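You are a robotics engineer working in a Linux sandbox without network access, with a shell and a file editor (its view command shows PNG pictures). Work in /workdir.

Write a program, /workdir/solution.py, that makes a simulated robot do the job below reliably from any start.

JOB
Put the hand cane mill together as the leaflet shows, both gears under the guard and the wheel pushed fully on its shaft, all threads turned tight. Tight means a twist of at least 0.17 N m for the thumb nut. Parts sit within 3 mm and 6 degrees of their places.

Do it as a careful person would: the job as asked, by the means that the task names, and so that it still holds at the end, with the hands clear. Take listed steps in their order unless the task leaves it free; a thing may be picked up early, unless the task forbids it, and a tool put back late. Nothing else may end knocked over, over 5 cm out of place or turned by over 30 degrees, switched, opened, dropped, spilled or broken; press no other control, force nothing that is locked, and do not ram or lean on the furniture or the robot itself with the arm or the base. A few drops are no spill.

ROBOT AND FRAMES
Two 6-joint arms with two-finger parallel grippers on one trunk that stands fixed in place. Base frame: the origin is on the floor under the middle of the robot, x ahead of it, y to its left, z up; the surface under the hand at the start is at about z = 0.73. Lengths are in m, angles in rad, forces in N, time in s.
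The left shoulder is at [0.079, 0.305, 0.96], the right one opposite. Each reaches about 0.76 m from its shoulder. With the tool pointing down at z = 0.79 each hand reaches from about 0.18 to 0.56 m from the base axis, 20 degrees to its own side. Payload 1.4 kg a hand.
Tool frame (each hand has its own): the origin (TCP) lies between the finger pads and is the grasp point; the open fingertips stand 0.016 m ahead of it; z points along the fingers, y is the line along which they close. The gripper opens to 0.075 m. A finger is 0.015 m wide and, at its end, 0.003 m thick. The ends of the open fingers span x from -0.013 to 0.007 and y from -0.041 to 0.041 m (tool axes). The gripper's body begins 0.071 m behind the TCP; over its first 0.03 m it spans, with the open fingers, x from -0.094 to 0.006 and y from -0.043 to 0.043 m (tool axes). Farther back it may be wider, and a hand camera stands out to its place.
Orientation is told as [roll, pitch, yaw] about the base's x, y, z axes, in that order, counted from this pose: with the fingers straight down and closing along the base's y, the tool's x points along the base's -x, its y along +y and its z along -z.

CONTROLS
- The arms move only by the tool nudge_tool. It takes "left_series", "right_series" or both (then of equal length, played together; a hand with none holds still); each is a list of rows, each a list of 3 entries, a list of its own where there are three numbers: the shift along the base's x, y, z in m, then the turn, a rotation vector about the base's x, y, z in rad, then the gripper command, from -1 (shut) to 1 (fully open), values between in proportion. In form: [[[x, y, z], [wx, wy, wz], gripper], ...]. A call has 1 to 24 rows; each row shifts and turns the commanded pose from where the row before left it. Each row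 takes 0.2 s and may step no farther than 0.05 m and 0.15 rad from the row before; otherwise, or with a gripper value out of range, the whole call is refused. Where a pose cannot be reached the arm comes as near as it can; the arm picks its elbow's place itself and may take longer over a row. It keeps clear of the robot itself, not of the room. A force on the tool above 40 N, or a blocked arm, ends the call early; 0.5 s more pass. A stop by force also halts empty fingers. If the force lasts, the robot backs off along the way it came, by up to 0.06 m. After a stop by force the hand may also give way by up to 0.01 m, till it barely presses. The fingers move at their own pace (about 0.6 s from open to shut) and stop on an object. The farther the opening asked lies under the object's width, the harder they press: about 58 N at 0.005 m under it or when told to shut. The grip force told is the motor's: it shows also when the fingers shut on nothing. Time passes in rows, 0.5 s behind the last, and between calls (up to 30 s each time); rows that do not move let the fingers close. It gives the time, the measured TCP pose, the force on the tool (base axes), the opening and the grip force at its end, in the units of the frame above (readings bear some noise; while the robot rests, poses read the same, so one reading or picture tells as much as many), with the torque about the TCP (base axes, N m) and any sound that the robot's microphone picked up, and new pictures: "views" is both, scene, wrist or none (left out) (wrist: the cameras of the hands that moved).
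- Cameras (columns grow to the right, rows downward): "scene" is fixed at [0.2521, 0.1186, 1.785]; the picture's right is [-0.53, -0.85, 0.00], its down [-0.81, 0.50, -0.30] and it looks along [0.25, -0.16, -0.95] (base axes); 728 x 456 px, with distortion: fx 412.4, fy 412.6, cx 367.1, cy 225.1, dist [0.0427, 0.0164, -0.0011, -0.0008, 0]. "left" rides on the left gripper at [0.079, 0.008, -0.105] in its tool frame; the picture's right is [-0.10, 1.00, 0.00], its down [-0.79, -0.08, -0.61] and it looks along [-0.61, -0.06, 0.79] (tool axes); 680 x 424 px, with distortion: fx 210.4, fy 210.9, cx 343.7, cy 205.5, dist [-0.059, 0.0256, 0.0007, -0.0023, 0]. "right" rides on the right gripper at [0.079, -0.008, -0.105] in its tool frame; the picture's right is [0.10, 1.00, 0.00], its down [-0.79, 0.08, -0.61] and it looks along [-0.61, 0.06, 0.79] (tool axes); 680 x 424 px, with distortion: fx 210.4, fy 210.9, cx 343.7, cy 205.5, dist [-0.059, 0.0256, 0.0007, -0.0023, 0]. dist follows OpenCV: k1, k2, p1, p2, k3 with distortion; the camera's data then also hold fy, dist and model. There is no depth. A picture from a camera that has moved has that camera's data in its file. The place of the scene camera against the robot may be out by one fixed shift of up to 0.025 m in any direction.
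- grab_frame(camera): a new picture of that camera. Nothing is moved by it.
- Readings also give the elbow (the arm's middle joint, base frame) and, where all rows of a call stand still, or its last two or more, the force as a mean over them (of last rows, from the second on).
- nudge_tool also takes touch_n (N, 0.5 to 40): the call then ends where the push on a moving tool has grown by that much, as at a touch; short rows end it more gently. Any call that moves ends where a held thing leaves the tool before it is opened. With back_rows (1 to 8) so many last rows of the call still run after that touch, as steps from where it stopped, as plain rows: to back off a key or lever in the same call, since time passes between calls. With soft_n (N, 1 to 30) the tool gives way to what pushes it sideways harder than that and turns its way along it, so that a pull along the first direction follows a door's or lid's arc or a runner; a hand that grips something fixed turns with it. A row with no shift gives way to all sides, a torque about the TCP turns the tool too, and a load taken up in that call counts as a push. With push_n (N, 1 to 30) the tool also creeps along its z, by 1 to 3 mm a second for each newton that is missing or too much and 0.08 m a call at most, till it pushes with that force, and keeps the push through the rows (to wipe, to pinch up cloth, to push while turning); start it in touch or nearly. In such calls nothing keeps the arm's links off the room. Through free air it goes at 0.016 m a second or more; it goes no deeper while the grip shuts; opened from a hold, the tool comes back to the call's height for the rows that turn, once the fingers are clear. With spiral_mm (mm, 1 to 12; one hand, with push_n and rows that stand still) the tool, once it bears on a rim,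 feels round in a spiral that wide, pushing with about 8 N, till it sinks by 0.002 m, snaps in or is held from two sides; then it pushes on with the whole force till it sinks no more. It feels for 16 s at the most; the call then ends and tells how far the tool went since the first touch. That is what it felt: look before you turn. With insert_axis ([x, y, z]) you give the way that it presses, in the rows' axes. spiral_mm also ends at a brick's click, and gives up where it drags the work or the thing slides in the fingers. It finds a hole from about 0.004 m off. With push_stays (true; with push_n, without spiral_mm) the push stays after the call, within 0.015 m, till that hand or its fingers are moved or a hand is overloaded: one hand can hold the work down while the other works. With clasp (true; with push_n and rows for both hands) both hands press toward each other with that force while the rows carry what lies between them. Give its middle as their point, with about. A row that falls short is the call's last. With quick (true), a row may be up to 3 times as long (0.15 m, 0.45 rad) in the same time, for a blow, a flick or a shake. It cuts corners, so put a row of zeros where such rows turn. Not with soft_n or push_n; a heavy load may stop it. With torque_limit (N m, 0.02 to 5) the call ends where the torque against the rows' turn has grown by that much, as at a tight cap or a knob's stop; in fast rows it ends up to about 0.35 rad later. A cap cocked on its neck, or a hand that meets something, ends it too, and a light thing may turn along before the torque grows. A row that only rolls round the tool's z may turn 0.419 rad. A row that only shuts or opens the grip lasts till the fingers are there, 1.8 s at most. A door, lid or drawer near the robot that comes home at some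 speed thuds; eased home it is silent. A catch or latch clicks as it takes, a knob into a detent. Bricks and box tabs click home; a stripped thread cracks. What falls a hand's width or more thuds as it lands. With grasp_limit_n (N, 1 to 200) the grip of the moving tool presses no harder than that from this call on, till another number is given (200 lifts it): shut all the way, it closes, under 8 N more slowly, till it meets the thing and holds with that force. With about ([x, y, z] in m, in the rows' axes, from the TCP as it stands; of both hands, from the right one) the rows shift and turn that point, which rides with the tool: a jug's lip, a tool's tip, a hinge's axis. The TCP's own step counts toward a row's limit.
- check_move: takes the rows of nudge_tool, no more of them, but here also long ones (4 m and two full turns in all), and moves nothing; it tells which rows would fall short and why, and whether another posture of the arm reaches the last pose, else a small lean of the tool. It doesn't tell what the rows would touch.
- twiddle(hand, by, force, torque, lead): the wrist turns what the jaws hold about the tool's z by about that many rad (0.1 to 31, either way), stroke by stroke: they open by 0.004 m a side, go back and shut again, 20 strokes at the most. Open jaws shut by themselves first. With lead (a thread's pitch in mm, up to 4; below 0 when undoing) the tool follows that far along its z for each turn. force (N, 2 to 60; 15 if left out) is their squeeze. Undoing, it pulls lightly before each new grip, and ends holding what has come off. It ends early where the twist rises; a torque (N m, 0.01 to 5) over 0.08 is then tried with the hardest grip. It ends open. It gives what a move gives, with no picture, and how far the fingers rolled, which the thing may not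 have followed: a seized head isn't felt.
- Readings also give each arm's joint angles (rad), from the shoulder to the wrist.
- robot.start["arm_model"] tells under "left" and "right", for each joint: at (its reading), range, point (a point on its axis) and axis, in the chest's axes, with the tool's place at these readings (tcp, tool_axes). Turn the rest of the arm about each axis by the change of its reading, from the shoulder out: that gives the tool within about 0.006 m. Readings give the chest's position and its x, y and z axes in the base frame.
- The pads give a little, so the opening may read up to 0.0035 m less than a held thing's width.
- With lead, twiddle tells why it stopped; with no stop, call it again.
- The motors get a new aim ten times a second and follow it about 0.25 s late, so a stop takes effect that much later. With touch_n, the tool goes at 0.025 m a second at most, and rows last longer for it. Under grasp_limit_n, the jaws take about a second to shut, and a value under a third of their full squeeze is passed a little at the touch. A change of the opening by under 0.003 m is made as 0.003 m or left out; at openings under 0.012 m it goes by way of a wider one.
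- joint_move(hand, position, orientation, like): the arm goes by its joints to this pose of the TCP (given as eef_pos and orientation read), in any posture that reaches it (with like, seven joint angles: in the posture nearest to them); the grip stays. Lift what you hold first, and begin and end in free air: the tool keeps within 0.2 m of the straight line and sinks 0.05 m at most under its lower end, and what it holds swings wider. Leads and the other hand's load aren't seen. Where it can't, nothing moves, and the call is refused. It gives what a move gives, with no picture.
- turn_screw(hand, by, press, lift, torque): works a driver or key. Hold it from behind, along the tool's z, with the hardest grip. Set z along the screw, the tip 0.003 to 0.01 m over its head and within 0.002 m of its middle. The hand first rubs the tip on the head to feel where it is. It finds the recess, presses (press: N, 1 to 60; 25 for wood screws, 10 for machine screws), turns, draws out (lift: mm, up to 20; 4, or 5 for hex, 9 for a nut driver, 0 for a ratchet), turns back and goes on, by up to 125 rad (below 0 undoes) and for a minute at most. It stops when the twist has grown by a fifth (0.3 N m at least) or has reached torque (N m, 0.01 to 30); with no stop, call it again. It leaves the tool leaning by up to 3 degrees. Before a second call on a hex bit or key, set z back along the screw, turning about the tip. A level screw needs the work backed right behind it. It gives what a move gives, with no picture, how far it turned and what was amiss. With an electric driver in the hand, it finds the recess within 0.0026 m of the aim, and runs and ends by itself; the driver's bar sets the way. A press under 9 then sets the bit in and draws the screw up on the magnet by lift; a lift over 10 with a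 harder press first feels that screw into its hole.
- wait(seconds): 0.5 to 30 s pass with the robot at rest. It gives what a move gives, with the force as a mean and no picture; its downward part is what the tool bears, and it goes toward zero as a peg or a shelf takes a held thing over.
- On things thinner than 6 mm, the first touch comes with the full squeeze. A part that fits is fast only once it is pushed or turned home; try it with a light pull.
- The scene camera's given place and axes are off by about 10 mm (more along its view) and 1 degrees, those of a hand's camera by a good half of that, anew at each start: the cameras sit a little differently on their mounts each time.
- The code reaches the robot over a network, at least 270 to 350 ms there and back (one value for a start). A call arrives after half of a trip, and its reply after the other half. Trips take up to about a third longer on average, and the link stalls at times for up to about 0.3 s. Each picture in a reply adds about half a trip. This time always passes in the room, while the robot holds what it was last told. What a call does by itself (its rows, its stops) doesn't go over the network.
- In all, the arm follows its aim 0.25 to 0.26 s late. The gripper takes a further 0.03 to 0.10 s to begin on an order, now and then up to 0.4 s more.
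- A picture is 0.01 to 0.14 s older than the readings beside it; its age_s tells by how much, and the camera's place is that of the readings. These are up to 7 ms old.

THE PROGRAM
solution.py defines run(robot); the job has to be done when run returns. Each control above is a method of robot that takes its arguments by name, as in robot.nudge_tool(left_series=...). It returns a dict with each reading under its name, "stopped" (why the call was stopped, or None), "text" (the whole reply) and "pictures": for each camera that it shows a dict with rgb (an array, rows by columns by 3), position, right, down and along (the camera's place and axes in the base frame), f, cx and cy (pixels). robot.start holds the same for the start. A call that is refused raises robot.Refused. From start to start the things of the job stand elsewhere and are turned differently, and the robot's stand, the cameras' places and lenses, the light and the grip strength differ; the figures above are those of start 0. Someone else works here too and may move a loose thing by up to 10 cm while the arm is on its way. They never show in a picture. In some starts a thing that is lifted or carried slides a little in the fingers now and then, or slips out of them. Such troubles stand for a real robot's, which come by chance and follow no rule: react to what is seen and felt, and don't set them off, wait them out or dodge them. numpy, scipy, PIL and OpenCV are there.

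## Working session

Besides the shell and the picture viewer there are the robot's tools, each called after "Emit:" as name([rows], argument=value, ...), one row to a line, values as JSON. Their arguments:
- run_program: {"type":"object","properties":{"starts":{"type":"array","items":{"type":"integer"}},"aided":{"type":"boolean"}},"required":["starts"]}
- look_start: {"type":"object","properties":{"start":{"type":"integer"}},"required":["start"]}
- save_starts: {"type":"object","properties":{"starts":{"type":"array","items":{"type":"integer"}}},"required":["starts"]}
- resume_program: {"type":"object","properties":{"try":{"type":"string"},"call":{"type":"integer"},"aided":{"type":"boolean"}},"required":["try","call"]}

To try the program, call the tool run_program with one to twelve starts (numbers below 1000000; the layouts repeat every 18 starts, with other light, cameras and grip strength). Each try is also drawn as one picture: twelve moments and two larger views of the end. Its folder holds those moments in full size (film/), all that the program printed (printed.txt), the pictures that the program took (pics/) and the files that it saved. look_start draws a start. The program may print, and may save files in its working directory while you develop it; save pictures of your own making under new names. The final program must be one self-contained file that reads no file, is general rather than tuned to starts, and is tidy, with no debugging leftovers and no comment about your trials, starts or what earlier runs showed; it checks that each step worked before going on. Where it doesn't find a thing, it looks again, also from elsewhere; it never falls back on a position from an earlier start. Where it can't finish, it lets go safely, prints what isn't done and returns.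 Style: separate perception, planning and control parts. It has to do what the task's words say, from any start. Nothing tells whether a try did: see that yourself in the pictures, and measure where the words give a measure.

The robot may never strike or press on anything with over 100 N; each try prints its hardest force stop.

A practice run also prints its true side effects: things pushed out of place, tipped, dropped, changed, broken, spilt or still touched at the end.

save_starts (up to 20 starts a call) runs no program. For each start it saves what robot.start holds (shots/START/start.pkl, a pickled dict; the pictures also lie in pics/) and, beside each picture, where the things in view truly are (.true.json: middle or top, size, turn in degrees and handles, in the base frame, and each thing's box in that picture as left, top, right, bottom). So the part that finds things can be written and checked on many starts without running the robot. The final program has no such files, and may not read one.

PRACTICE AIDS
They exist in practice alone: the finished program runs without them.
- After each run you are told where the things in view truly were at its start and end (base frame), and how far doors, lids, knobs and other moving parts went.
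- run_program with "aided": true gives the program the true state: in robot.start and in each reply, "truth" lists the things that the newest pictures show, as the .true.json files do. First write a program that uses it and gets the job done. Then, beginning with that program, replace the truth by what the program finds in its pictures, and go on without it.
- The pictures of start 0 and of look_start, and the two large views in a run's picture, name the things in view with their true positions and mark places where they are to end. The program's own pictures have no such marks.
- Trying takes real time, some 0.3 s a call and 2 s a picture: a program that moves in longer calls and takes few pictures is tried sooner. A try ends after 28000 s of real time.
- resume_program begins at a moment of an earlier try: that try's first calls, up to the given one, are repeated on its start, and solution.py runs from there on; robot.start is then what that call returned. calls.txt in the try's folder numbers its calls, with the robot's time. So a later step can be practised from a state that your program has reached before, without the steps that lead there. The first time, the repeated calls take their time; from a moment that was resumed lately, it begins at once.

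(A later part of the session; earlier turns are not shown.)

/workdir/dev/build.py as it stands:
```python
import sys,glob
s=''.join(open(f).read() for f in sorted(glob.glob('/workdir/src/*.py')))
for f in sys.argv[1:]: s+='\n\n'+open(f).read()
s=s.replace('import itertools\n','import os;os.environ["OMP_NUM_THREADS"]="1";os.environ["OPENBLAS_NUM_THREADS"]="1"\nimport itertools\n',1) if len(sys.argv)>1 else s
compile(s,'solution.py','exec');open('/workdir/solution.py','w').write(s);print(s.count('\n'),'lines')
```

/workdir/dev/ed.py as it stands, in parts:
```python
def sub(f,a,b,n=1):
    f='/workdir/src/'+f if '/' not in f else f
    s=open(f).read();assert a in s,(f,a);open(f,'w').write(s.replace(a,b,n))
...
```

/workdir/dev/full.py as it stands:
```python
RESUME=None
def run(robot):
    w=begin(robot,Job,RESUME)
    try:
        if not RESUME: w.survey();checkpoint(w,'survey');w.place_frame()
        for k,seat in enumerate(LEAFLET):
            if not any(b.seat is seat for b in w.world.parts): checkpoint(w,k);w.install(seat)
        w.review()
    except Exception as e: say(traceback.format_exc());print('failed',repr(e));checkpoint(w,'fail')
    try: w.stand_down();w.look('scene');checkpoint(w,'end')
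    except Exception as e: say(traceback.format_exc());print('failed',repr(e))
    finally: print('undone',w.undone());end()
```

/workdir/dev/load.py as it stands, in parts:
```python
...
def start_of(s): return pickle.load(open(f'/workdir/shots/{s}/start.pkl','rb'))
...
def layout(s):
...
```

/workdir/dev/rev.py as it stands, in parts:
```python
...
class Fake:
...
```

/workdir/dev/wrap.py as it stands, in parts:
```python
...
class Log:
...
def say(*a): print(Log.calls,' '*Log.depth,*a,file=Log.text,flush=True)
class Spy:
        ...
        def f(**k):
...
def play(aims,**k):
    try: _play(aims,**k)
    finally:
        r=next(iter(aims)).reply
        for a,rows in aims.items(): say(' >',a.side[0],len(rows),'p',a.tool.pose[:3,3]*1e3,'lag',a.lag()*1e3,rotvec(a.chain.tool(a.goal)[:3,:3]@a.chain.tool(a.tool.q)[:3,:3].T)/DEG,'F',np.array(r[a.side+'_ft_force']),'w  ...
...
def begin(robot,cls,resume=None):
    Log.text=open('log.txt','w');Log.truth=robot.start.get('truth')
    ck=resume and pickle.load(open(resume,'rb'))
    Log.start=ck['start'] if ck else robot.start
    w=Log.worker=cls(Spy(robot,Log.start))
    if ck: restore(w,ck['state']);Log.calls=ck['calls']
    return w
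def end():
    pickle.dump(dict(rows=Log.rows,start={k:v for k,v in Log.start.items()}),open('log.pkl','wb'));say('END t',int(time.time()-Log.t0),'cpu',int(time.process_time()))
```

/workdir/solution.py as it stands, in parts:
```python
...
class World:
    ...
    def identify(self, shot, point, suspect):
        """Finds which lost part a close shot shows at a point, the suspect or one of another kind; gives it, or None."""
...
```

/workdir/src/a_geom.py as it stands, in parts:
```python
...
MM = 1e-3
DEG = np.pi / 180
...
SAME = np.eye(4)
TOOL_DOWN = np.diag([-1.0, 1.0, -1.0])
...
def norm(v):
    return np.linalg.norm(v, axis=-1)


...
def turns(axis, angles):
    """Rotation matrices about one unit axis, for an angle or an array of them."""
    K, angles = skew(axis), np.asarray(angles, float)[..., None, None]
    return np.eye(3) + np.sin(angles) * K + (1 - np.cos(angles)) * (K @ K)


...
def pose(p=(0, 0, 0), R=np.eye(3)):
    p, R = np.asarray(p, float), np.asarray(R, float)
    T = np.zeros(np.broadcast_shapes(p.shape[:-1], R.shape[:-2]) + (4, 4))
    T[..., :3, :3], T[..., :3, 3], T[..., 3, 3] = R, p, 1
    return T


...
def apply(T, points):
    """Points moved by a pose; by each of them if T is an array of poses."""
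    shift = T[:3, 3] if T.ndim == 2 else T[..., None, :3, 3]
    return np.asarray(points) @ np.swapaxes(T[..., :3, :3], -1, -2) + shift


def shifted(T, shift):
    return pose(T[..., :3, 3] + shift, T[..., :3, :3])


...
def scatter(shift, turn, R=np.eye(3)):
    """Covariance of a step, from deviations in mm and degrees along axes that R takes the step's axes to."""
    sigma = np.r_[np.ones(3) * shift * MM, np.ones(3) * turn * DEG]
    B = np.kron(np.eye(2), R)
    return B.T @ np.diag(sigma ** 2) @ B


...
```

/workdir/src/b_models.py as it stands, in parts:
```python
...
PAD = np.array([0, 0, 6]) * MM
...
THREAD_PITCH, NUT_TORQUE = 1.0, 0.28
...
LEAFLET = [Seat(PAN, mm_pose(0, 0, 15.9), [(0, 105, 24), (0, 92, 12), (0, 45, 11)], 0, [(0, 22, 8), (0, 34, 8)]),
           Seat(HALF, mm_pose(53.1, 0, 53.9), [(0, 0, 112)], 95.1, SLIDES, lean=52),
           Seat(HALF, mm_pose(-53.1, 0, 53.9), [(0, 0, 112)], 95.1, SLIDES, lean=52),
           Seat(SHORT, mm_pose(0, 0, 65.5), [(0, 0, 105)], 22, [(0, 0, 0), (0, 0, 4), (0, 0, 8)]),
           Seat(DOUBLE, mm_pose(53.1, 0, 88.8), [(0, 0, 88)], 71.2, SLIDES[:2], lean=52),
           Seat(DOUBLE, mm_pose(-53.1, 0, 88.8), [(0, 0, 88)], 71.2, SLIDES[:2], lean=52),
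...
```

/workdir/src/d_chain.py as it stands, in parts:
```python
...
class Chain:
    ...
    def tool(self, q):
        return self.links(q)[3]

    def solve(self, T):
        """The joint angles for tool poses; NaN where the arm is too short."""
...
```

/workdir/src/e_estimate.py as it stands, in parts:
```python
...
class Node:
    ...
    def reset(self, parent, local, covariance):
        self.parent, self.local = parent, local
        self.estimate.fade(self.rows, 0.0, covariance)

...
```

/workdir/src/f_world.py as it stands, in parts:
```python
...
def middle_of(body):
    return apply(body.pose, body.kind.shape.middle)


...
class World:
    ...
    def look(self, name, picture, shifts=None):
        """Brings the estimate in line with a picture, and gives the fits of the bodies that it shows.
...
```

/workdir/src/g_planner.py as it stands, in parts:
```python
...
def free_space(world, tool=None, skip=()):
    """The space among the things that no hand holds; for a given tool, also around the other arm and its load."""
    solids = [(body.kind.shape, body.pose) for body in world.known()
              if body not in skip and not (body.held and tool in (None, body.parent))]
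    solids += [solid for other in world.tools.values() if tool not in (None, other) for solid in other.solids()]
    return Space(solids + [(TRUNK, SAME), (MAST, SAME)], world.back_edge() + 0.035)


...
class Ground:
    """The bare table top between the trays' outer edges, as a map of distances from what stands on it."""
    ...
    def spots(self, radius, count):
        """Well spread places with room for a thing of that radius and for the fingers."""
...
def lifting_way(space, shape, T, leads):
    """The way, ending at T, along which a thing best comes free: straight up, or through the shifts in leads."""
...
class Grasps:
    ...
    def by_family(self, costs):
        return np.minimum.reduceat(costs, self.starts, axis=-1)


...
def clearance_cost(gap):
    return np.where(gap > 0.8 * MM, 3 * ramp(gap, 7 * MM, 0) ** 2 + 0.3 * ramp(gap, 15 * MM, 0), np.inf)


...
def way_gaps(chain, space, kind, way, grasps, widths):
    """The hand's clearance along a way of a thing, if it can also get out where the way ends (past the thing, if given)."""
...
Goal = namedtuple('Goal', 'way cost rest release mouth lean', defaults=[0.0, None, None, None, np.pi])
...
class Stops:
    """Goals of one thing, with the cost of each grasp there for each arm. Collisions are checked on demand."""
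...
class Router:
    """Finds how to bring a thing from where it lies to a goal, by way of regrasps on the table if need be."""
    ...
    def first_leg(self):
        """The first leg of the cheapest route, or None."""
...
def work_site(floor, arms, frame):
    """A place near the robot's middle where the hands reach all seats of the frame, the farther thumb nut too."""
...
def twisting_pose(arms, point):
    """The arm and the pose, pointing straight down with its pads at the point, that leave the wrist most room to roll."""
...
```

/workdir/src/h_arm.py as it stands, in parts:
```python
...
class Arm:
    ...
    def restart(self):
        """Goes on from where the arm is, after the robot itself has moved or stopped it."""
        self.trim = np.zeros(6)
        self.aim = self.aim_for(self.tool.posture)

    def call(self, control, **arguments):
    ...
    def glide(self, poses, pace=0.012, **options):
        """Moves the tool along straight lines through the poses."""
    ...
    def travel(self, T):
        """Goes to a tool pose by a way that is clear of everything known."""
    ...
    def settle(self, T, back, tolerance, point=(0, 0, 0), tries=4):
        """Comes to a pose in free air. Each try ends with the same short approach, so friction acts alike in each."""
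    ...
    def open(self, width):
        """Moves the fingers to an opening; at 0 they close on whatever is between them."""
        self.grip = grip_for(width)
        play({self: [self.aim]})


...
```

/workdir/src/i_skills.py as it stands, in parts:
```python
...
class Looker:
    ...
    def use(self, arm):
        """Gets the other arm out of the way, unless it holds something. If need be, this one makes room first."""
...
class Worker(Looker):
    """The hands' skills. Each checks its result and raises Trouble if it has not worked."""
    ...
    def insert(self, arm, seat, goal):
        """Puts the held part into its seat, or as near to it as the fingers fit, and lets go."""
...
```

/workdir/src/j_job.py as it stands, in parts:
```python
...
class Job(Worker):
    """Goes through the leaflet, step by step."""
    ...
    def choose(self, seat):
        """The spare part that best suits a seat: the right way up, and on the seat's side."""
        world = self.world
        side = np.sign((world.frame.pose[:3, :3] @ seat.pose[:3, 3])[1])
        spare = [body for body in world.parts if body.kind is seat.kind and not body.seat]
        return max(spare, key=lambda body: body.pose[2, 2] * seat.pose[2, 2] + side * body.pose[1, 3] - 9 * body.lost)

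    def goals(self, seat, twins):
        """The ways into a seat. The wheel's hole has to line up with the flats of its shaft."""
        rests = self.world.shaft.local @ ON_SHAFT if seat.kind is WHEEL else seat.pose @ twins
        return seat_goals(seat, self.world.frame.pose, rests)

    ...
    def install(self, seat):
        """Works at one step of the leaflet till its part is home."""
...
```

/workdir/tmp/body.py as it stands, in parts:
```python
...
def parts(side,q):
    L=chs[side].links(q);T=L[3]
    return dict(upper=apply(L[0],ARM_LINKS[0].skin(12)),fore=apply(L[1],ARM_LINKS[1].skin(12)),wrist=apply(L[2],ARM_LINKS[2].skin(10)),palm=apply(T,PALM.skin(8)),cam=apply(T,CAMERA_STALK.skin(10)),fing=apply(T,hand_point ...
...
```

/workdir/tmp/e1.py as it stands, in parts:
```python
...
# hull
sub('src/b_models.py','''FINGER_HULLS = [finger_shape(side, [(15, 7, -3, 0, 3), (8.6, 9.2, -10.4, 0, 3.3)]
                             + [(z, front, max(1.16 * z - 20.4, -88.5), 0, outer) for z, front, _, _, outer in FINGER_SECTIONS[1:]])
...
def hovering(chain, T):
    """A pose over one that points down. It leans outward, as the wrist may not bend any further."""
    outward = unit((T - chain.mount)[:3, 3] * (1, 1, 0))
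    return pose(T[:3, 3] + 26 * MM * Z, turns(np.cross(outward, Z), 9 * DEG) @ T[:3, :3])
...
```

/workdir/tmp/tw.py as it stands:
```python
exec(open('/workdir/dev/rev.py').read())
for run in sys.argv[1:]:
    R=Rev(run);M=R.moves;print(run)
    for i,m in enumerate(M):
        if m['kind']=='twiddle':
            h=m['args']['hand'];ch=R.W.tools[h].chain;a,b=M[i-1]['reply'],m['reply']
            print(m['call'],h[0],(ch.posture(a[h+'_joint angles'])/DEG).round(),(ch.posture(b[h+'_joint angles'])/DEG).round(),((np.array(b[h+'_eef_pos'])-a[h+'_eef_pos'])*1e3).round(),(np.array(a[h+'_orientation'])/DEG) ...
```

View /workdir/runs/024_start16/pics/000_scene.png

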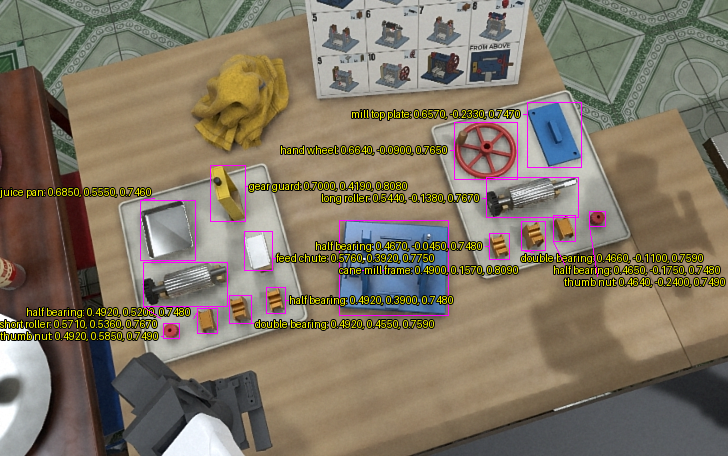

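```bash
cd /workdir && cat > tmp/sh16.py <<'E'
exec(open('/workdir/dev/rev.py').read())
s=int(sys.argv[1]);upto=3
w=Job(Fake(start_of(s)));W=w.world;L,F=layout(s)
for b,(k,T) in zip([W.trays[0]]+W.parts[:8]+[W.trays[1]]+W.parts[8:],L): b.reset(None,T,scatter(1,1));b.lost=False
W.frame.lost=False;W.frame.reset(None,work_site(Ground(free_space(W,skip=[W.frame]),W.trays),w.arms,F),scatter(1,1))
for k,seat in enumerate(LEAFLET):
    b=w.choose(seat)
    if k==upto: break
    b.reset(W.frame,seat.pose,scatter(1,1));b.seat=seat
sp=free_space(W,skip=[b]);lift=lifting_way(sp,b.kind.shape,b.pose,np.zeros((0,3)))
print(b.pose[:3,3],b.pose[:3,0],len(lift),lift[0][:3,3])
st=Stops(w.arms,sp,b.kind,[Goal(lift)]);G=st.grasps
for a in (0,1):
    idx=np.flatnonzero(np.isfinite(st.costs[a,0]))
    if not len(idx): continue
    gaps=way_gaps(w.arms[a].chain,st.spaces[a],b.kind,lift,G.poses[idx],G.widths[idx])
    ok=idx[gaps>.0008];print(a,len(idx),len(ok))
    for i in np.argsort(st.costs[a,0,idx]+clearance_cost(gaps))[:40:2]:
        T=lift[-1]@G.poses[idx[i]]
        print('  cost %.1f gap %.1f'%(st.costs[a,0,idx[i]],gaps[i]*1e3),'g',G.poses[idx[i]][:3,3]*1e3,'z',T[:3,2],'x',T[:3,0],'fam',G.family[idx[i]],w.arms[a].chain.solve(T)/DEG)
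r=Router(w.arms,sp,b.kind,lift,w.goals(seat,SAME[None]),w.spots(b,10));r.first_leg()
fam=G.family[ok] if len(ok) else []
print(r.last.best.min((0,1)).round(1))
E
python tmp/sh16.py 16
```

```text
[0.57 0.53 0.77] [ 0. -1.  0.] 4 [0.57 0.53 0.81]
0 427 107
  cost 0.0 gap 11.5 g [-5.15 -1.48  5.51] z [ 0.25  0.31 -0.92] x [ 0.08 -0.95 -0.3 ] fam 87 [-25.95  60.86  61.83  36.09  99.8   64.6 ]
  cost 0.1 gap 8.0 g [-7.  -3.   5.2] z [ 0.5   0.   -0.87] x [ 0. -1. -0.] fam 44 [-33.57  60.17  69.22  24.92  73.95  60.11]
  cost 0.1 gap 7.8 g [-7.63 -2.98  5.17] z [ 0.5  -0.1  -0.86] x [-0.05 -0.99  0.09] fam 45 [-35.03  64.75  60.71  32.59  68.22  57.64]
  cost 0.2 gap 12.9 g [ 1.25 -1.52  5.67] z [ 0.25  0.21 -0.94] x [ 0.05 -0.98 -0.2 ] fam 42 [-27.1   63.1   57.11  41.07  94.    63.82]
  cost 0.2 gap 12.9 g [-5.75 -1.52  5.67] z [ 0.25  0.21 -0.94] x [ 0.05 -0.98 -0.2 ] fam 88 [-27.78  64.08  55.18  41.98  93.78  63.18]
  cost 0.1 gap 8.0 g [ 0.  -3.   5.2] z [ 0.5   0.   -0.87] x [ 0. -1. -0.] fam 0 [-32.91  59.24  71.12  23.78  74.24  60.73]
  cost 0.1 gap 7.4 g [ 0.63 -2.98  5.17] z [ 0.5   0.1  -0.86] x [ 0.05 -0.99 -0.09] fam 43 [-31.24  55.81  77.66  17.43  80.3   62.89]
  cost 0.1 gap 6.5 g [ 1.85 -2.85  4.94] z [ 0.48  0.31 -0.82] x [ 0.15 -0.95 -0.27] fam 41 [-27.45  51.23  87.41   6.93  93.15  66.43]
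  cost 0.3 gap 7.6 g [-1.25 -2.93  5.08] z [ 0.49 -0.21 -0.85] x [-0.1  -0.98  0.18] fam 2 [-35.69  69.33  52.55  40.08  62.99  55.45]
  cost 0.4 gap 7.6 g [-8.25 -2.93  5.08] z [ 0.49 -0.21 -0.85] x [-0.1  -0.98  0.18] fam 46 [-36.3   70.85  49.43  41.97  62.8   54.79]
  cost 0.1 gap 4.9 g [-4.56 -2.74  4.75] z [ 0.46  0.41 -0.79] x [ 0.2  -0.91 -0.35] fam 86 [-26.15  50.5   89.88   2.94  99.43  67.24]
  cost 0.1 gap 4.7 g [-4.56 -1.42  5.29] z [ 0.24  0.41 -0.88] x [ 0.11 -0.91 -0.39] fam 86 [-24.05  58.57  67.11  30.94 105.97  65.83]
  cost 0.6 gap 13.4 g [ 0.63 -1.54  5.76] z [ 0.26  0.1  -0.96] x [ 0.03 -0.99 -0.1 ] fam 43 [-28.86  67.27  49.    47.71  88.13  62.19]
  cost 0.5 gap 6.9 g [-12.75  -2.93   5.08] z [ 0.49  0.21 -0.85] x [ 0.1  -0.98 -0.18] fam 184 [-30.84  54.58  80.2   13.36  85.86  63.57]
  cost 0.5 gap 7.5 g [-5.15 -1.48  5.51] z [ 0.25  0.31 -0.92] x [-0.08  0.95  0.3 ] fam 67 [ -16.8    58.16   73.51   28.85  102.98 -106.65]
  cost 0.5 gap 8.0 g [ 7.  -3.   5.2] z [ 0.5   0.   -0.87] x [ 0. -1. -0.] fam 90 [-32.23  58.35  72.93  22.7   74.53  61.36]
  cost 0.5 gap 7.3 g [ 9.44 -1.42  5.29] z [ 0.24  0.41 -0.88] x [ 0.11 -0.91 -0.39] fam 135 [-22.59  57.3   69.55  30.15 106.54  67.22]
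  cost 0.5 gap 6.9 g [ 8.25 -2.93  5.08] z [ 0.49  0.21 -0.85] x [ 0.1  -0.98 -0.18] fam 137 [-28.69  52.5   84.36  11.16  87.    65.4 ]
  cost 0.5 gap 6.5 g [ 8.85 -2.85  4.94] z [ 0.48  0.31 -0.82] x [ 0.15 -0.95 -0.27] fam 136 [-26.7   50.65  88.57   6.39  93.58  67.06]
  cost 0.7 gap 12.9 g [-12.75  -1.52   5.67] z [ 0.25  0.21 -0.94] x [ 0.05 -0.98 -0.2 ] fam 184 [-28.45  65.13  53.1   42.97  93.56  62.54]
[0.1 0.1 0.1 0.1 0.1 0.2 0.4 2.1 0.9 0.5 0.3 0.2 0.1 0.1 0.1 0.1 0.1 0.2 0.2 0.1 0.1 0.1 0.1 0.1 0.1 0.2 0.2 0.3 0.8 inf inf inf inf inf 1.3 0.6 0.4 0.2 0.1 0.1 0.2 0.2
 0.1 0.1 0.  0.  0.  0.  0.1 0.1 0.3 0.6 0.4 0.5 1.  0.5 0.3 0.2 0.1 0.1 0.  0.  0.  0.  0.1 0.1 0.  0.  0.1 0.1 0.1 0.1 0.1 0.2 0.6 inf inf inf inf inf 1.1 0.5 0.3 0.1
 0.1 0.1 0.1 0.1 0.  0.  0.5 0.5 0.5 0.5 0.5 0.5 0.6 0.8 2.3 1.2 0.8 0.7 0.6 0.5 0.5 0.5 0.6 0.5 0.6 0.6 0.5 0.5 0.5 0.5 0.5 0.5 0.6 0.6 0.7 1.4 inf inf inf inf inf inf
 inf inf inf 1.8 1.1 0.8 0.6 0.6 0.5 0.6 0.6 0.6 0.5 0.4 0.4 0.4 0.4 0.5 0.6 0.7 1.  0.7 0.9 inf inf inf 0.9 0.7 0.6 0.5 0.5 0.4 0.5 0.4 0.5 0.5 0.5 0.5 0.4 0.4 0.5 0.5
 0.5 0.5 0.6 inf inf inf inf inf 1.3 0.8 0.6 0.5 0.5 0.5 0.5 0.5 0.4 0.4]
```

```bash
cd /workdir && cat >> tmp/sh16.py <<'E'
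print('----')
def full(st,a,j):
    idx=np.flatnonzero(np.isfinite(st.costs[a,j]));c=np.full(len(G.poses),np.inf);g=np.full(len(G.poses),-9.)
    g[idx]=way_gaps(w.arms[a].chain,st.spaces[a],b.kind,st.goals[j].way,G.poses[idx],G.widths[idx]);c[idx]=st.costs[a,j,idx]+clearance_cost(g[idx]);return c,g
seat=seat._replace(release=[(0,0,0),(0,0,8),(0,0,12),(0,0,16)])
last=Stops(w.arms,sp,b.kind,w.goals(seat,SAME[None]));st=Stops(w.arms,sp,b.kind,[Goal(lift)])
c0,g0=full(st,0,0);f0=G.by_family(c0);fg0=-G.by_family(-g0)
for j in range(len(last.goals)):
    c,g=full(last,0,j);f=G.by_family(c);fg=-G.by_family(-g)
    print('release',last.goals[j].release*1e3,'best',(f+f0).min())
    for k in np.argsort(-np.minimum(fg,fg0))[:5]:
        P=G.poses[G.starts[k]];print('   fam',k,'x %.0f'%(P[0,3]*1e3),'z.x %.2f x.x %.2f'%(P[0,2],P[0,0]),'seat %.1f gap %.1f | pick %.1f gap %.1f'%(f[k],fg[k]*1e3,f0[k],fg0[k]*1e3))
E
python tmp/sh16.py 16 | sed -n '/----/,$p';python tmp/sh16.py 14 | sed -n '/----/,$p'
```

```text
----
release [0. 0. 0.] best inf
   fam 107 x 6 z.x 0.21 x.x -0.98 seat inf gap 0.2 | pick inf gap -0.3
   fam 109 x 7 z.x 0.00 x.x -1.00 seat inf gap -0.6 | pick 1.2 gap 14.1
   fam 108 x 6 z.x 0.10 x.x -0.99 seat inf gap -0.7 | pick 1.4 gap 13.4
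   fam 18 x 0 z.x 0.00 x.x -1.00 seat inf gap -0.8 | pick 0.9 gap 14.1
   fam 161 x -14 z.x 0.00 x.x -1.00 seat inf gap -1.1 | pick 1.3 gap 14.1
release [0. 0. 8.] best inf
   fam 17 x -1 z.x 0.10 x.x -0.99 seat inf gap 0.3 | pick 1.1 gap 13.4
   fam 108 x 6 z.x 0.10 x.x -0.99 seat inf gap 0.2 | pick 1.4 gap 13.4
   fam 161 x -14 z.x 0.00 x.x -1.00 seat inf gap -0.1 | pick 1.3 gap 14.1
   fam 107 x 6 z.x 0.21 x.x -0.98 seat 2.1 gap 3.8 | pick inf gap -0.3
   fam 109 x 7 z.x 0.00 x.x -1.00 seat inf gap -0.6 | pick 1.2 gap 14.1
release [ 0.  0. 12.] best 3.655609521232277
   fam 17 x -1 z.x 0.10 x.x -0.99 seat 2.6 gap 3.0 | pick 1.1 gap 13.4
   fam 108 x 6 z.x 0.10 x.x -0.99 seat 3.7 gap 1.7 | pick 1.4 gap 13.4
   fam 109 x 7 z.x 0.00 x.x -1.00 seat inf gap -0.0 | pick 1.2 gap 14.1
   fam 18 x 0 z.x 0.00 x.x -1.00 seat inf gap -0.0 | pick 0.9 gap 14.1
   fam 161 x -14 z.x 0.00 x.x -1.00 seat inf gap -0.2 | pick 1.3 gap 14.1
release [ 0.  0. 16.] best 4.155609521232277
   fam 17 x -1 z.x 0.10 x.x -0.99 seat 3.1 gap 3.0 | pick 1.1 gap 13.4
   fam 161 x -14 z.x 0.00 x.x -1.00 seat 3.9 gap 2.2 | pick 1.3 gap 14.1
   fam 108 x 6 z.x 0.10 x.x -0.99 seat 4.2 gap 1.7 | pick 1.4 gap 13.4
   fam 64 x -7 z.x 0.00 x.x -1.00 seat 4.3 gap 1.0 | pick 0.9 gap 14.1
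   fam 18 x 0 z.x 0.00 x.x -1.00 seat inf gap -0.1 | pick 0.9 gap 14.1
----
release [0. 0. 0.] best 3.7734595634667816
   fam 16 x -1 z.x 0.21 x.x -0.98 seat 2.6 gap 1.3 | pick 1.2 gap 12.9
   fam 107 x 6 z.x 0.21 x.x -0.98 seat inf gap 0.2 | pick 1.5 gap 12.9
   fam 159 x -15 z.x 0.21 x.x -0.98 seat inf gap -0.1 | pick 2.9 gap 2.5
   fam 109 x 7 z.x 0.00 x.x -1.00 seat inf gap -0.6 | pick 1.0 gap 14.1
   fam 108 x 6 z.x 0.10 x.x -0.99 seat inf gap -0.7 | pick 1.2 gap 13.4
release [0. 0. 8.] best 2.4545149729590143
   fam 16 x -1 z.x 0.21 x.x -0.98 seat 1.3 gap 5.1 | pick 1.2 gap 12.9
   fam 107 x 6 z.x 0.21 x.x -0.98 seat 2.1 gap 3.8 | pick 1.5 gap 12.9
   fam 159 x -15 z.x 0.21 x.x -0.98 seat 3.4 gap 2.1 | pick 2.9 gap 2.5
   fam 160 x -15 z.x 0.10 x.x -0.99 seat 3.2 gap 1.4 | pick 1.4 gap 13.4
   fam 63 x -8 z.x 0.10 x.x -0.99 seat 3.2 gap 1.1 | pick 0.9 gap 13.4
release [ 0.  0. 12.] best 2.72507863842661
   fam 16 x -1 z.x 0.21 x.x -0.98 seat 1.5 gap 6.4 | pick 1.2 gap 12.9
   fam 160 x -15 z.x 0.10 x.x -0.99 seat 1.9 gap 5.1 | pick 1.4 gap 13.4
   fam 63 x -8 z.x 0.10 x.x -0.99 seat 2.0 gap 4.2 | pick 0.9 gap 13.4
   fam 107 x 6 z.x 0.21 x.x -0.98 seat 2.6 gap 3.8 | pick 1.5 gap 12.9
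   fam 17 x -1 z.x 0.10 x.x -0.99 seat 2.6 gap 3.0 | pick 0.9 gap 13.4
release [ 0.  0. 16.] best 3.0629083790542797
   fam 160 x -15 z.x 0.10 x.x -0.99 seat 2.2 gap 7.6 | pick 1.4 gap 13.4
   fam 16 x -1 z.x 0.21 x.x -0.98 seat 2.0 gap 7.1 | pick 1.2 gap 12.9
   fam 63 x -8 z.x 0.10 x.x -0.99 seat 2.2 gap 5.2 | pick 0.9 gap 13.4
   fam 107 x 6 z.x 0.21 x.x -0.98 seat 3.1 gap 3.8 | pick 1.5 gap 12.9
   fam 17 x -1 z.x 0.10 x.x -0.99 seat 3.1 gap 3.0 | pick 0.9 gap 13.4
```

```bash
cd /workdir && cat > tmp/e3.py <<'E'
import sys;sys.path.insert(0,'/workdir/dev')
from ed import *
sub('src/b_models.py','[(0, 0, 105)], 22, [(0, 0, 0), (0, 0, 4), (0, 0, 8)]),','[(0, 0, 105)], 22, [(0, 0, z) for z in (0, 4, 8, 12, 15)]),')
E
python tmp/e3.py; python tmp/routes.py 10 -41 "[3]" 16 14 4; sed -i "s#^RESUME=.*#RESUME='/workdir/runs/023_start17/ck_10.pkl'#" dev/full.py; python dev/build.py dev/wrap.py dev/full.py; grep -n "^74[6-9]\|^ *74[6-9]" runs/023_start17/calls.txt | cut -c1-150; head -3 runs/023_start17/calls.txt | cut -c1-200
```

```text
10 -41 16 [345.  90.] room14 sho:L4.2/12 t2
10 -41 14 [345.  90.] room30 sho:L3.0/8 t0
10 -41 4 [345. 105.] room14 sho:L2.9/8 t0
3037 lines
746:746 1366.9 s nudge_tool
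747:747 1369.1 s nudge_tool
748:748 1369.4 s grab_frame
749:749 1375.6 s nudge_tool
1 14.9 s nudge_tool
2 19.6 s nudge_tool
3 19.8 s grab_frame
```

Emit:
resume_program(try="023_start17", call=748, aided=true)

```text
start 17: the program ran to its end; ended at 3240 s after 548 calls; force stops 0; side effects: none; picture: runs/025_start17/film.png
truly, at the start (base frame, m): cane mill frame middle [0.513, 0.048, 0.809], turned 179.0 degrees; juice pan middle [0.685, 0.407, 0.746], turned -88.0 degrees; half bearing middle [0.499, 0.234, 0.748], turned -88.0 degrees; double bearing middle [0.496, 0.299, 0.759], turned -88.0 degrees; half bearing middle [0.494, 0.364, 0.748], turned -88.0 degrees; half bearing middle [0.48, -0.18, 0.748], turned -90.0 degrees; double bearing middle [0.479, -0.245, 0.759], turned -90.0 degrees; half bearing middle [0.479, -0.31, 0.748], turned -90.0 degrees; short roller middle [0.572, 0.383, 0.767], turned -178.0 degrees; long roller middle [0.558, -0.273, 0.767], turned 180.0 degrees; gear guard middle [0.706, 0.272, 0.808], turned -88.0 degrees; mill top plate middle [0.671, -0.366, 0.747], turned 0.0 degrees; hand wheel middle [0.677, -0.223, 0.765], turned 60.0 degrees; feed chute middle [0.661, 0.164, 0.743], turned -11.0 degrees; thumb nut middle [0.491, 0.429, 0.749], turned -88.0 degrees; thumb nut middle [0.478, -0.375, 0.749], turned -90.0 degrees
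truly, at the end (base frame, m): cane mill frame middle [0.345, 0.092, 0.809], turned -40.0 degrees; juice pan middle [0.344, 0.093, 0.756], turned 139.0 degrees; half bearing middle [0.386, 0.058, 0.854], turned -40.0 degrees; long roller middle [0.351, 0.089, 0.842], turned -130.0 degrees; gear guard middle [0.286, 0.142, 0.818], turned -41.0 degrees; mill top plate middle [0.345, 0.092, 0.878], turned 140.0 degrees; hand wheel middle [0.419, 0.031, 0.842], turned 50.0 degrees; feed chute middle [0.306, 0.046, 0.785], turned -40.0 degrees; thumb nut middle [0.289, 0.108, 0.888], turned -173.0 degrees; thumb nut middle [0.401, 0.076, 0.888], turned -175.0 degrees; second mill tray middle [0.592, -0.281, 0.749], turned -90.0 degrees; first mill tray middle [0.608, 0.339, 0.749], turned -88.0 degrees
undone []
```

```bash
cd /workdir; python tmp/tw.py 025_start17 | awk '{$1=$1};1' | sed 's/\] \[/|/g' | awk -F'|' '{print $1"|"$2"|"$3"|"$NF}' | sed 's/\. / /g' | cut -c1-150; grep -c "" runs/025_start17/log.txt; grep "TROUBLE\|CHECKPOINT\|route\|MOVED feed" runs/025_start17/log.txt | cut -c1-150
```

```text
025_start17|||025_start17
825 l [27 45 59 81 88 45.| 37 29 85 72 87 -118.|-10 4 -6.| -3 -5 -154.] dt 31 the arm has no room fo 2.67 5
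837 l [27 45 60 81 88 44.| 37 29 85 71 88 -118.|-10 3 -7.| -4 -4 -154.] dt 41 the arm has no room fo 2.67 5
849 l [27 45 59 81 88 45.| 36 30 83 73 87 -118.|-6 4 -3.| -4 -5 -154.] dt 30 the arm has no room fo 2.67 5
859 l [27 45 60 81 88 44.| 37 30 84 72 88 -118.|-7 4 -6.| -4 -5 -154.] dt 30 the arm has no room fo 2.67 5
871 l [27 45 60 81 88 45.| 35 43 65 76 87 -51.| 1 0 -15.| -5 0 -86.] dt 51 6.999 5
882 l [27 45 60 81 88 44.| 36 31 85 69 87 -118.| -6 5 -21.| -4 -5 -153.] dt 66 6.405 8
892 l [27 45 60 81 88 44.| 37 30 87 67 88 -118.| -5 3 -22.| -3 -4 -154.] dt 61 2.67 5
904 l [27 44 61 80 88 44.| 36 39 70 76 87 -67.|-1 6 -1.| -5 -1 -102.] dt 57 the force on the tool 5.323 5
915 l [27 45 60 80 88 45.| 36 33 83 69 88 -100.| -2 11 -18.| -5 -2 -136.] dt 67 5.655 7
925 l [27 45 61 80 88 44.| 35 44 63 78 88 -42.|-3 4 -5.| -5 2 -76.] dt 37 the twist at the wrist 2.635 5
936 l [27 45 61 79 88 44.| 34 43 65 77 90 -31.|-6 12 -4.| -3 4 -65.] dt 42 the twist at the wrist 2.705 4
987 l [ 31 18 101 67 88 44.|35 21 99 65 87 10.|-3 -1 -9.| -2 6 -25.] dt 58 6.999 4
998 l [ 31 18 101 66 88 44.| 35 20 100 65 88 11.|-4 2 -8.| -1 5 -24.] dt 68 6.999 4
1008 l [ 31 18 101 66 88 44.| 35 21 100 65 87 11.| -2 1 -10.| -2 6 -24.] dt 69 6.999 4
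1017 l [ 31 19 101 66 88 44.| 35 21 100 64 88 11.| -3 0 -11.| -1 6 -25.] dt 63 6.999 4
1026 l [ 31 19 101 66 88 43.|35 21 99 65 88 10.|-1 -1 -7.| -1 6 -25.] dt 53 6.999 4
1037 l [ 31 19 102 65 88 44.| 36 21 101 64 89 9.| -6 4 -10.| -0 6 -27.] dt 47 the twist at the wrist 5.079 5
1047 l [ 31 19 101 65 88 44.|37 21 99 65 88 1.|-2 2 -4.| -2 5 -36.] dt 31 the twist at the wrist 3.089 4
713
748  CHECKPOINT 10 call 748 t 700 cpu 1
748    route RL 4.2
773    route L 0.9
941  CHECKPOINT 11 call 941 t 1220 cpu 23
941    route L 0.4
1052  CHECKPOINT 12 call 1052 t 1522 cpu 34
1052    route LRL 11.1
1069     MOVED feed chute [660. 163. 781.] [440. -57. 775.] tilt 74
1079    route RL 5.5
1109    route L 0.6
1128     MOVED feed chute [441. -57. 784.] [292.  26. 814.] tilt 2
1150  CHECKPOINT 13 call 1150 t 1650 cpu 60
1150    route LL 7.1
1177    route L 1.2
1220  CHECKPOINT 14 call 1220 t 1725 cpu 72
1230    route R 1.3
1296  CHECKPOINT end call 1296 t 1821 cpu 84
```

```bash
cd /workdir
cat > dev/nut.py <<'E'
RESUME='/workdir/runs/023_start17/ck_10.pkl'
class Done(Exception): pass
def nut_truth(w,body):
    t=min([t for t in Log.truth if t['name']=='thumb nut'],key=lambda t:norm(t['centre']-middle_of(body)));return t['centre'],t['yaw'],t['tilt']
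def tighten(self, body, seat):
    frame=self.world.frame
    def knob(): return apply(frame.pose,np.r_[seat.pose[:2, 3], body.local[2, 3] + 21 * MM])
    arm,T=twisting_pose(self.arms,knob())
    tools = pose(knob() + PAD, turns(Z, np.arange(0, 360, 5) * DEG) @ TOOL_DOWN)
    q=arm.chain.solve(tools);R=tools[np.nanargmin(abs(q[:,5]-95*DEG))][:3,:3]
    self.use(arm);arm.open(.04);arm.travel(hovering(arm.chain,pose(knob()+PAD,R)))
    self.look(arm.side, {body: [scatter((0.1, 0.1, 2), 0.1)]})
    arm.glide([pose(knob()+PAD,R)])
    total=0
    def tell(tag):
        r=arm.reply;say('   T',tag,'total %.2f'%total,'torque',np.round(np.array(r[arm.side+'_torque'])*100),'lag5 %.2f'%((arm.aim-arm.tool.q)[5]/DEG),'grip',r[arm.side+'_grasp_force'],'w',r[arm.side+'_grip_width'])
    plan=[(10,3.3,3)]*11+[(10,3.3,8),(10,1.0,4),(15,0.6,4),(22,0.5,4),(30,0.4,4)]
    for G,angle,parts in plan:
        found=self.look(arm.side, {body: [scatter((0.1, 0.1, 2), 0.1)]})
        say('NUT est h %.1f'%((body.local[2,3]-seat.pose[2,3])*1e3),nut_truth(self,body))
        T=pose(knob()+PAD,R)
        arm.settle(T,Z,1.2*MM,tries=2)
        arm.grip=-1.0;play({arm:[arm.aim]},grasp_limit_n=G);tell('shut')
        way=[pose(T[:3,3]-Z*a/(2*np.pi)*MM,turns(Z,-a)@R) for a in np.linspace(0,angle,parts+1)]
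        for P in way[1:]:
            arm.glide([P],pace=.02);total+=angle/parts;tell('turn')
        arm.open(.04);tell('open')
        body.reset(frame,shifted(body.local,-min(angle/(2*np.pi)*MM,max(body.local[2,3]-seat.pose[2,3],0))*Z),scatter((0.1,0.1,.5),.1))
        arm.glide(way[::-1][1:],pace=.02)
    self.look(arm.side, {body: [scatter((0.1, 0.1, 2), 0.1)]});say('NUT',nut_truth(self,body))
    arm.settle(pose(knob()+PAD,R),Z,1.2*MM,tries=2)
    play({arm:[arm.aim]},grasp_limit_n=200)
    reply = arm.call('twiddle', hand=arm.side, by=1.0, lead=THREAD_PITCH, torque=NUT_TORQUE);arm.restart()
    self.look(arm.side);say('NUT',nut_truth(self,body))
    raise Done()
Worker.tighten=tighten
def run(robot):
    w=begin(robot,Job,RESUME)
    try: w.install(LEAFLET[10])
    except Exception as e: say(traceback.format_exc())
    finally: end()
E
python dev/build.py dev/wrap.py dev/nut.py
```

```text
3066 lines
```

Emit:
resume_program(try="023_start17", call=748, aided=true)

```text
start 17: the program ran to its end; ended at 1877 s after 237 calls; force stops 0; side effects: none; picture: runs/026_start17/film.png
truly, at the start (base frame, m): cane mill frame middle [0.513, 0.048, 0.809], turned 179.0 degrees; juice pan middle [0.685, 0.407, 0.746], turned -88.0 degrees; half bearing middle [0.499, 0.234, 0.748], turned -88.0 degrees; double bearing middle [0.496, 0.299, 0.759], turned -88.0 degrees; half bearing middle [0.494, 0.364, 0.748], turned -88.0 degrees; half bearing middle [0.48, -0.18, 0.748], turned -90.0 degrees; double bearing middle [0.479, -0.245, 0.759], turned -90.0 degrees; half bearing middle [0.479, -0.31, 0.748], turned -90.0 degrees; short roller middle [0.572, 0.383, 0.767], turned -178.0 degrees; long roller middle [0.558, -0.273,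 0.767], turned 180.0 degrees; gear guard middle [0.706, 0.272, 0.808], turned -88.0 degrees; mill top plate middle [0.671, -0.366, 0.747], turned 0.0 degrees; hand wheel middle [0.677, -0.223, 0.765], turned 60.0 degrees; feed chute middle [0.661, 0.164, 0.743], turned -11.0 degrees; thumb nut middle [0.491, 0.429, 0.749], turned -88.0 degrees; thumb nut middle [0.478, -0.375, 0.749], turned -90.0 degrees
truly, at the end (base frame, m): cane mill frame middle [0.345, 0.092, 0.809], turned -40.0 degrees; juice pan middle [0.344, 0.093, 0.756], turned 139.0 degrees; short roller middle [0.341, 0.096, 0.796], turned -130.0 degrees; long roller middle [0.352, 0.088, 0.842], turned -130.0 degrees; gear guard middle [0.706, 0.272, 0.808], turned -88.0 degrees; mill top plate middle [0.346, 0.092, 0.878], turned 140.0 degrees; hand wheel middle [0.677, -0.223, 0.765], turned 60.0 degrees; feed chute middle [0.661, 0.164, 0.743], turned -11.0 degrees; thumb nut middle [0.491, 0.429, 0.749], turned -88.0 degrees; thumb nut middle [0.401, 0.076, 0.888], turned -179.0 degrees; first mill tray middle [0.608, 0.339, 0.749], turned -88.0 degrees; second mill tray middle [0.592, -0.281, 0.749], turned -90.0 degrees
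```

```bash
cd /workdir; awk '$1>=825' runs/026_start17/log.txt | grep -v " look " | sed 's/  */ /g' | cut -c1-120 | awk 'NR<=34'; echo ...;  grep "NUT\|!!" runs/026_start17/log.txt | sed 's/  */ /g' | cut -c1-120; grep "  T " runs/026_start17/log.txt | sed 's/  */ /g' | tail -46 | cut -c1-100
```

```text
825 OFF [0.1 0.1 5.5] 0.3
826 > l 1 p [403.1 73.9 942.3] lag [-0.1 0.9 1.3] [ 0. -0. 0.2] F [ 1.4 -0.9 0.2] w 40.0
828 > l 30 p [402.3 75.2 932.3] lag [-0.6 -0.3 1.1] [-0.3 -0.2 0.4] F [ 0.7 -1.2 -1. ] w 40.0
830 > l 5 p [404. 74.8 908.6] lag [-2.3 0.5 -0.7] [ 0.1 0.2 -0.1] F [-2.8 1.3 -0.3] w 40.0
831 NUT est h 5.8 ([0.401, 0.076, 0.894], -146.0, 0)
832 > l 5 p [403.3 75.7 909. ] lag [-1.5 -0.4 -1.2] [-0. -0.1 -0.2] F [-0.8 0. 0.3] w 40.0
833 > l 5 p [402.4 74.6 907. ] lag [-0.6 0.7 0.8] [-0. -0. -0.] F [ 0.1 -0.6 0.5] w 40.0
834 > l 1 p [401.5 74.2 907. ] lag [0.7 0.6 0.2] [-0. -0.3 0.1] F [-1.2 1.6 1.6] w 24.1
834 T shut total 0.00 torque [ 4. 3. -3.] lag5 -0.07 grip 10.4 w 0.0241
835 > l 12 p [401.2 74.3 907.4] lag [0.6 0.9 0. ] [ 0.1 -0.3 -0.6] F [-1.6 -0.3 0. ] w 24.1
835 T turn total 1.10 torque [7. 6. 4.] lag5 -0.66 grip 10.4 w 0.0241
836 > l 12 p [400.8 74.6 907.2] lag [1.1 0.6 0.1] [ 0.2 -0.2 -0.5] F [ 2.5 -2.9 2.2] w 24.1
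836 T turn total 2.20 torque [-2. 12. 1.] lag5 -0.51 grip 10.4 w 0.0241
837 > l 12 p [401.6 75.7 906.7] lag [ 0.3 -0.5 0.5] [ 0. -0.2 -0.4] F [-3.1 1.2 0.7] w 24.1
837 T turn total 3.30 torque [-1. -5. 5.] lag5 -0.35 grip 10.4 w 0.0241
838 > l 1 p [401.9 75.6 906. ] lag [-0. -0.4 1.3] [ 0.1 0. -0.2] F [ 0. -0.3 0.5] w 40.3
838 T open total 3.30 torque [-1. 0. 3.] lag5 -0.22 grip 0.1 w 0.0403
840 > l 29 p [401.3 75.5 906.3] lag [ 0.5 -0.2 1.5] [ 0.1 -0. 0.2] F [ 2.6 -0.5 0.1] w 40.3
841 NUT est h 5.1 ([0.401, 0.076, 0.894], 26.0, 0)
842 > l 5 p [401.8 75.8 906.7] lag [ 0.2 -0.3 0.4] [-0.2 0. 0.2] F [ 1. -1.3 1.2] w 40.3
843 > l 1 p [401.7 75.3 906.7] lag [0.1 0.4 0.2] [0.1 0. 0.2] F [ 1.4 -0.7 2.4] w 23.7
843 T shut total 3.30 torque [9. 6. 3.] lag5 0.16 grip 8.2 w 0.0237
844 > l 12 p [402. 74.6 907.1] lag [-0. 0.9 -0.2] [ 0.5 -0.1 -0.9] F [-4. 0.7 -0.6] w 23.7
844 T turn total 4.40 torque [5. 2. 4.] lag5 -0.74 grip 8.2 w 0.0237
845 > l 12 p [402.1 74.2 907.1] lag [-0. 1.3 -0.4] [ 0.5 -0.3 -0.9] F [ 2.6 -1.4 2.8] w 23.7
845 T turn total 5.50 torque [2. 2. 2.] lag5 -0.67 grip 7.5 w 0.0237
846 > l 12 p [401.2 74.8 906.6] lag [ 0.8 0.6 -0.1] [ 0.1 -0.3 -0.6] F [ 0.9 -1.4 2.6] w 23.7
846 T turn total 6.60 torque [-10. 0. 4.] lag5 -0.64 grip 7.7 w 0.0237
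847 > l 1 p [401. 75. 905.6] lag [1. 0.4 0.9] [ 0.1 -0.3 -0.6] F [ 0.9 -1.3 0.2] w 40.0
847 T open total 6.60 torque [1. 6. 1.] lag5 -0.64 grip 0.1 w 0.04
849 > l 29 p [401.5 75.3 906.2] lag [0.4 0.2 0.9] [ 0. -0.1 0.1] F [ 4.2 -1.8 0. ] w 40.0
850 NUT est h 4.6 ([0.401, 0.076, 0.893], -163.0, 0)
851 > l 1 p [401.7 75.8 905.8] lag [0.1 0.3 0.8] [ 0. -0.1 0. ] F [-1.7 0.7 0.1] w 24.1
851 T shut total 6.60 torque [ 2. 8. -1.] lag5 -0.04 grip 11.3 w 0.0241
...
831 NUT est h 5.8 ([0.401, 0.076, 0.894], -146.0, 0)
841 NUT est h 5.1 ([0.401, 0.076, 0.894], 26.0, 0)
850 NUT est h 4.6 ([0.401, 0.076, 0.893], -163.0, 0)
858 NUT est h 4.0 ([0.401, 0.076, 0.892], 10.0, 0)
866 NUT est h 3.6 ([0.401, 0.076, 0.892], -177.0, 0)
875 NUT est h 3.0 ([0.401, 0.076, 0.891], -6.0, 0)
885 NUT est h 2.4 ([0.401, 0.076, 0.891], 166.0, 0)
893 NUT est h 1.8 ([0.401, 0.076, 0.89], -20.0, 0)
901 NUT est h 1.2 ([0.401, 0.076, 0.89], 152.0, 0)
909 NUT est h 0.6 ([0.401, 0.076, 0.889], -37.0, 0)
917 NUT est h 0.1 ([0.401, 0.076, 0.889], 137.0, 0)
925 NUT est h -0.2 ([0.401, 0.076, 0.888], -49.0, 0)
940 NUT est h -0.7 ([0.401, 0.076, 0.888], -167.0, 0)
950 NUT est h -0.9 ([0.401, 0.076, 0.888], -168.0, 0)
960 NUT est h -1.0 ([0.401, 0.076, 0.888], -168.0, 0)
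970 NUT est h -1.1 ([0.401, 0.076, 0.888], -177.0, 0)
980 NUT ([0.401, 0.076, 0.888], -178.0, 0)
984 !! twiddle None [] 0.995
985 NUT ([0.401, 0.076, 0.888], -179.0, 0)
905 T turn total 29.70 torque [6. 2. 5.] lag5 0.03 grip 9.4 w 0.0241
906 T open total 29.70 torque [-2. 2. 0.] lag5 -0.07 grip 0.1 w 0.04
910 T shut total 29.70 torque [ 0. 14. -7.] lag5 0.26 grip 8.1 w 0.0237
911 T turn total 30.80 torque [11. 9. 5.] lag5 -0.33 grip 8.5 w 0.0237
912 T turn total 31.90 torque [-1. -4. 1.] lag5 -0.29 grip 8.4 w 0.0237
913 T turn total 33.00 torque [ 1. 2. -2.] lag5 -0.17 grip 8.6 w 0.0237
914 T open total 33.00 torque [0. 4. 6.] lag5 -0.08 grip 0.1 w 0.04
918 T shut total 33.00 torque [ 0. -1. -4.] lag5 0.27 grip 11.6 w 0.0241
919 T turn total 34.10 torque [19. 7. 2.] lag5 -0.32 grip 10.5 w 0.0241
920 T turn total 35.20 torque [-7. -2. 6.] lag5 -0.32 grip 10.5 w 0.0237
921 T turn total 36.30 torque [-13. 0. 1.] lag5 -0.29 grip 10.0 w 0.0237
922 T open total 36.30 torque [-1. -1. 3.] lag5 -0.31 grip 0.0 w 0.0396
928 T shut total 36.30 torque [ 1. 5. -3.] lag5 0.36 grip 12.6 w 0.0241
929 T turn total 36.71 torque [ 5. 12. 3.] lag5 -0.09 grip 13.3 w 0.0241
930 T turn total 37.13 torque [14. 3. -1.] lag5 -0.30 grip 13.1 w 0.0241
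931 T turn total 37.54 torque [ 6. -4. 1.] lag5 -0.37 grip 13.0 w 0.0241
932 T turn total 37.95 torque [-3. -2. 9.] lag5 -0.52 grip 12.7 w 0.0241
933 T turn total 38.36 torque [-14. -4. 9.] lag5 -1.01 grip 12.3 w 0.0237
934 T turn total 38.78 torque [-10. -8. 19.] lag5 -1.56 grip 12.5 w 0.0241
935 T turn total 39.19 torque [-5. -4. 4.] lag5 -0.99 grip 6.6 w 0.0237
936 T turn total 39.60 torque [ 6. -4. 10.] lag5 -0.99 grip 9.0 w 0.0233
937 T open total 39.60 torque [-1. -2. 3.] lag5 -0.29 grip 0.0 w 0.0403
943 T shut total 39.60 torque [ 6. -8. -1.] lag5 0.55 grip 13.2 w 0.0241
944 T turn total 39.85 torque [-4. -4. 18.] lag5 -1.14 grip 11.0 w 0.0237
945 T turn total 40.10 torque [ 0. 11. 10.] lag5 -1.11 grip 9.7 w 0.0244
946 T turn total 40.35 torque [-4. 8. 5.] lag5 -0.94 grip 6.7 w 0.0237
947 T turn total 40.60 torque [-1. 0. 15.] lag5 -1.04 grip 9.5 w 0.0244
948 T open total 40.60 torque [-1. -1. 4.] lag5 -0.22 grip 0.1 w 0.0403
953 T shut total 40.60 torque [-5. 5. 5.] lag5 0.11 grip 14.0 w 0.0241
954 T turn total 40.75 torque [-5. -6. 10.] lag5 -0.35 grip 12.5 w 0.0241
955 T turn total 40.90 torque [ 8. 8. 16.] lag5 -1.33 grip 11.9 w 0.0237
956 T turn total 41.05 torque [10. 15. 13.] lag5 -1.23 grip 14.2 w 0.0241
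957 T turn total 41.20 torque [11. 16. 8.] lag5 -0.72 grip 13.5 w 0.0241
958 T open total 41.20 torque [ 1. -2. 5.] lag5 -0.48 grip 0.0 w 0.04
963 T shut total 41.20 torque [-11. -23. -1.] lag5 0.16 grip 20.2 w 0.0241
964 T turn total 41.33 torque [ 1. -3. 10.] lag5 -0.63 grip 18.9 w 0.0237
965 T turn total 41.45 torque [ 1. -9. 21.] lag5 -0.93 grip 19.8 w 0.0237
966 T turn total 41.58 torque [10. 21. 25.] lag5 -2.15 grip 19.8 w 0.0237
967 T turn total 41.70 torque [17. 8. 30.] lag5 -2.26 grip 20.7 w 0.0237
968 T open total 41.70 torque [ 5. -2. 5.] lag5 -0.23 grip 0.1 w 0.0396
973 T shut total 41.70 torque [ 0. -2. 4.] lag5 0.40 grip 28.1 w 0.0237
974 T turn total 41.80 torque [ 8. 7. 27.] lag5 -1.87 grip 28.1 w 0.0237
975 T turn total 41.90 torque [ 7. 21. 22.] lag5 -1.58 grip 28.9 w 0.0237
976 T turn total 42.00 torque [ 6. 10. 13.] lag5 -1.42 grip 27.8 w 0.0237
977 T turn total 42.10 torque [15. 29. 13.] lag5 -1.32 grip 26.8 w 0.0233
978 T open total 42.10 torque [-2. 2. 4.] lag5 -0.56 grip 0.1 w 0.0403
```

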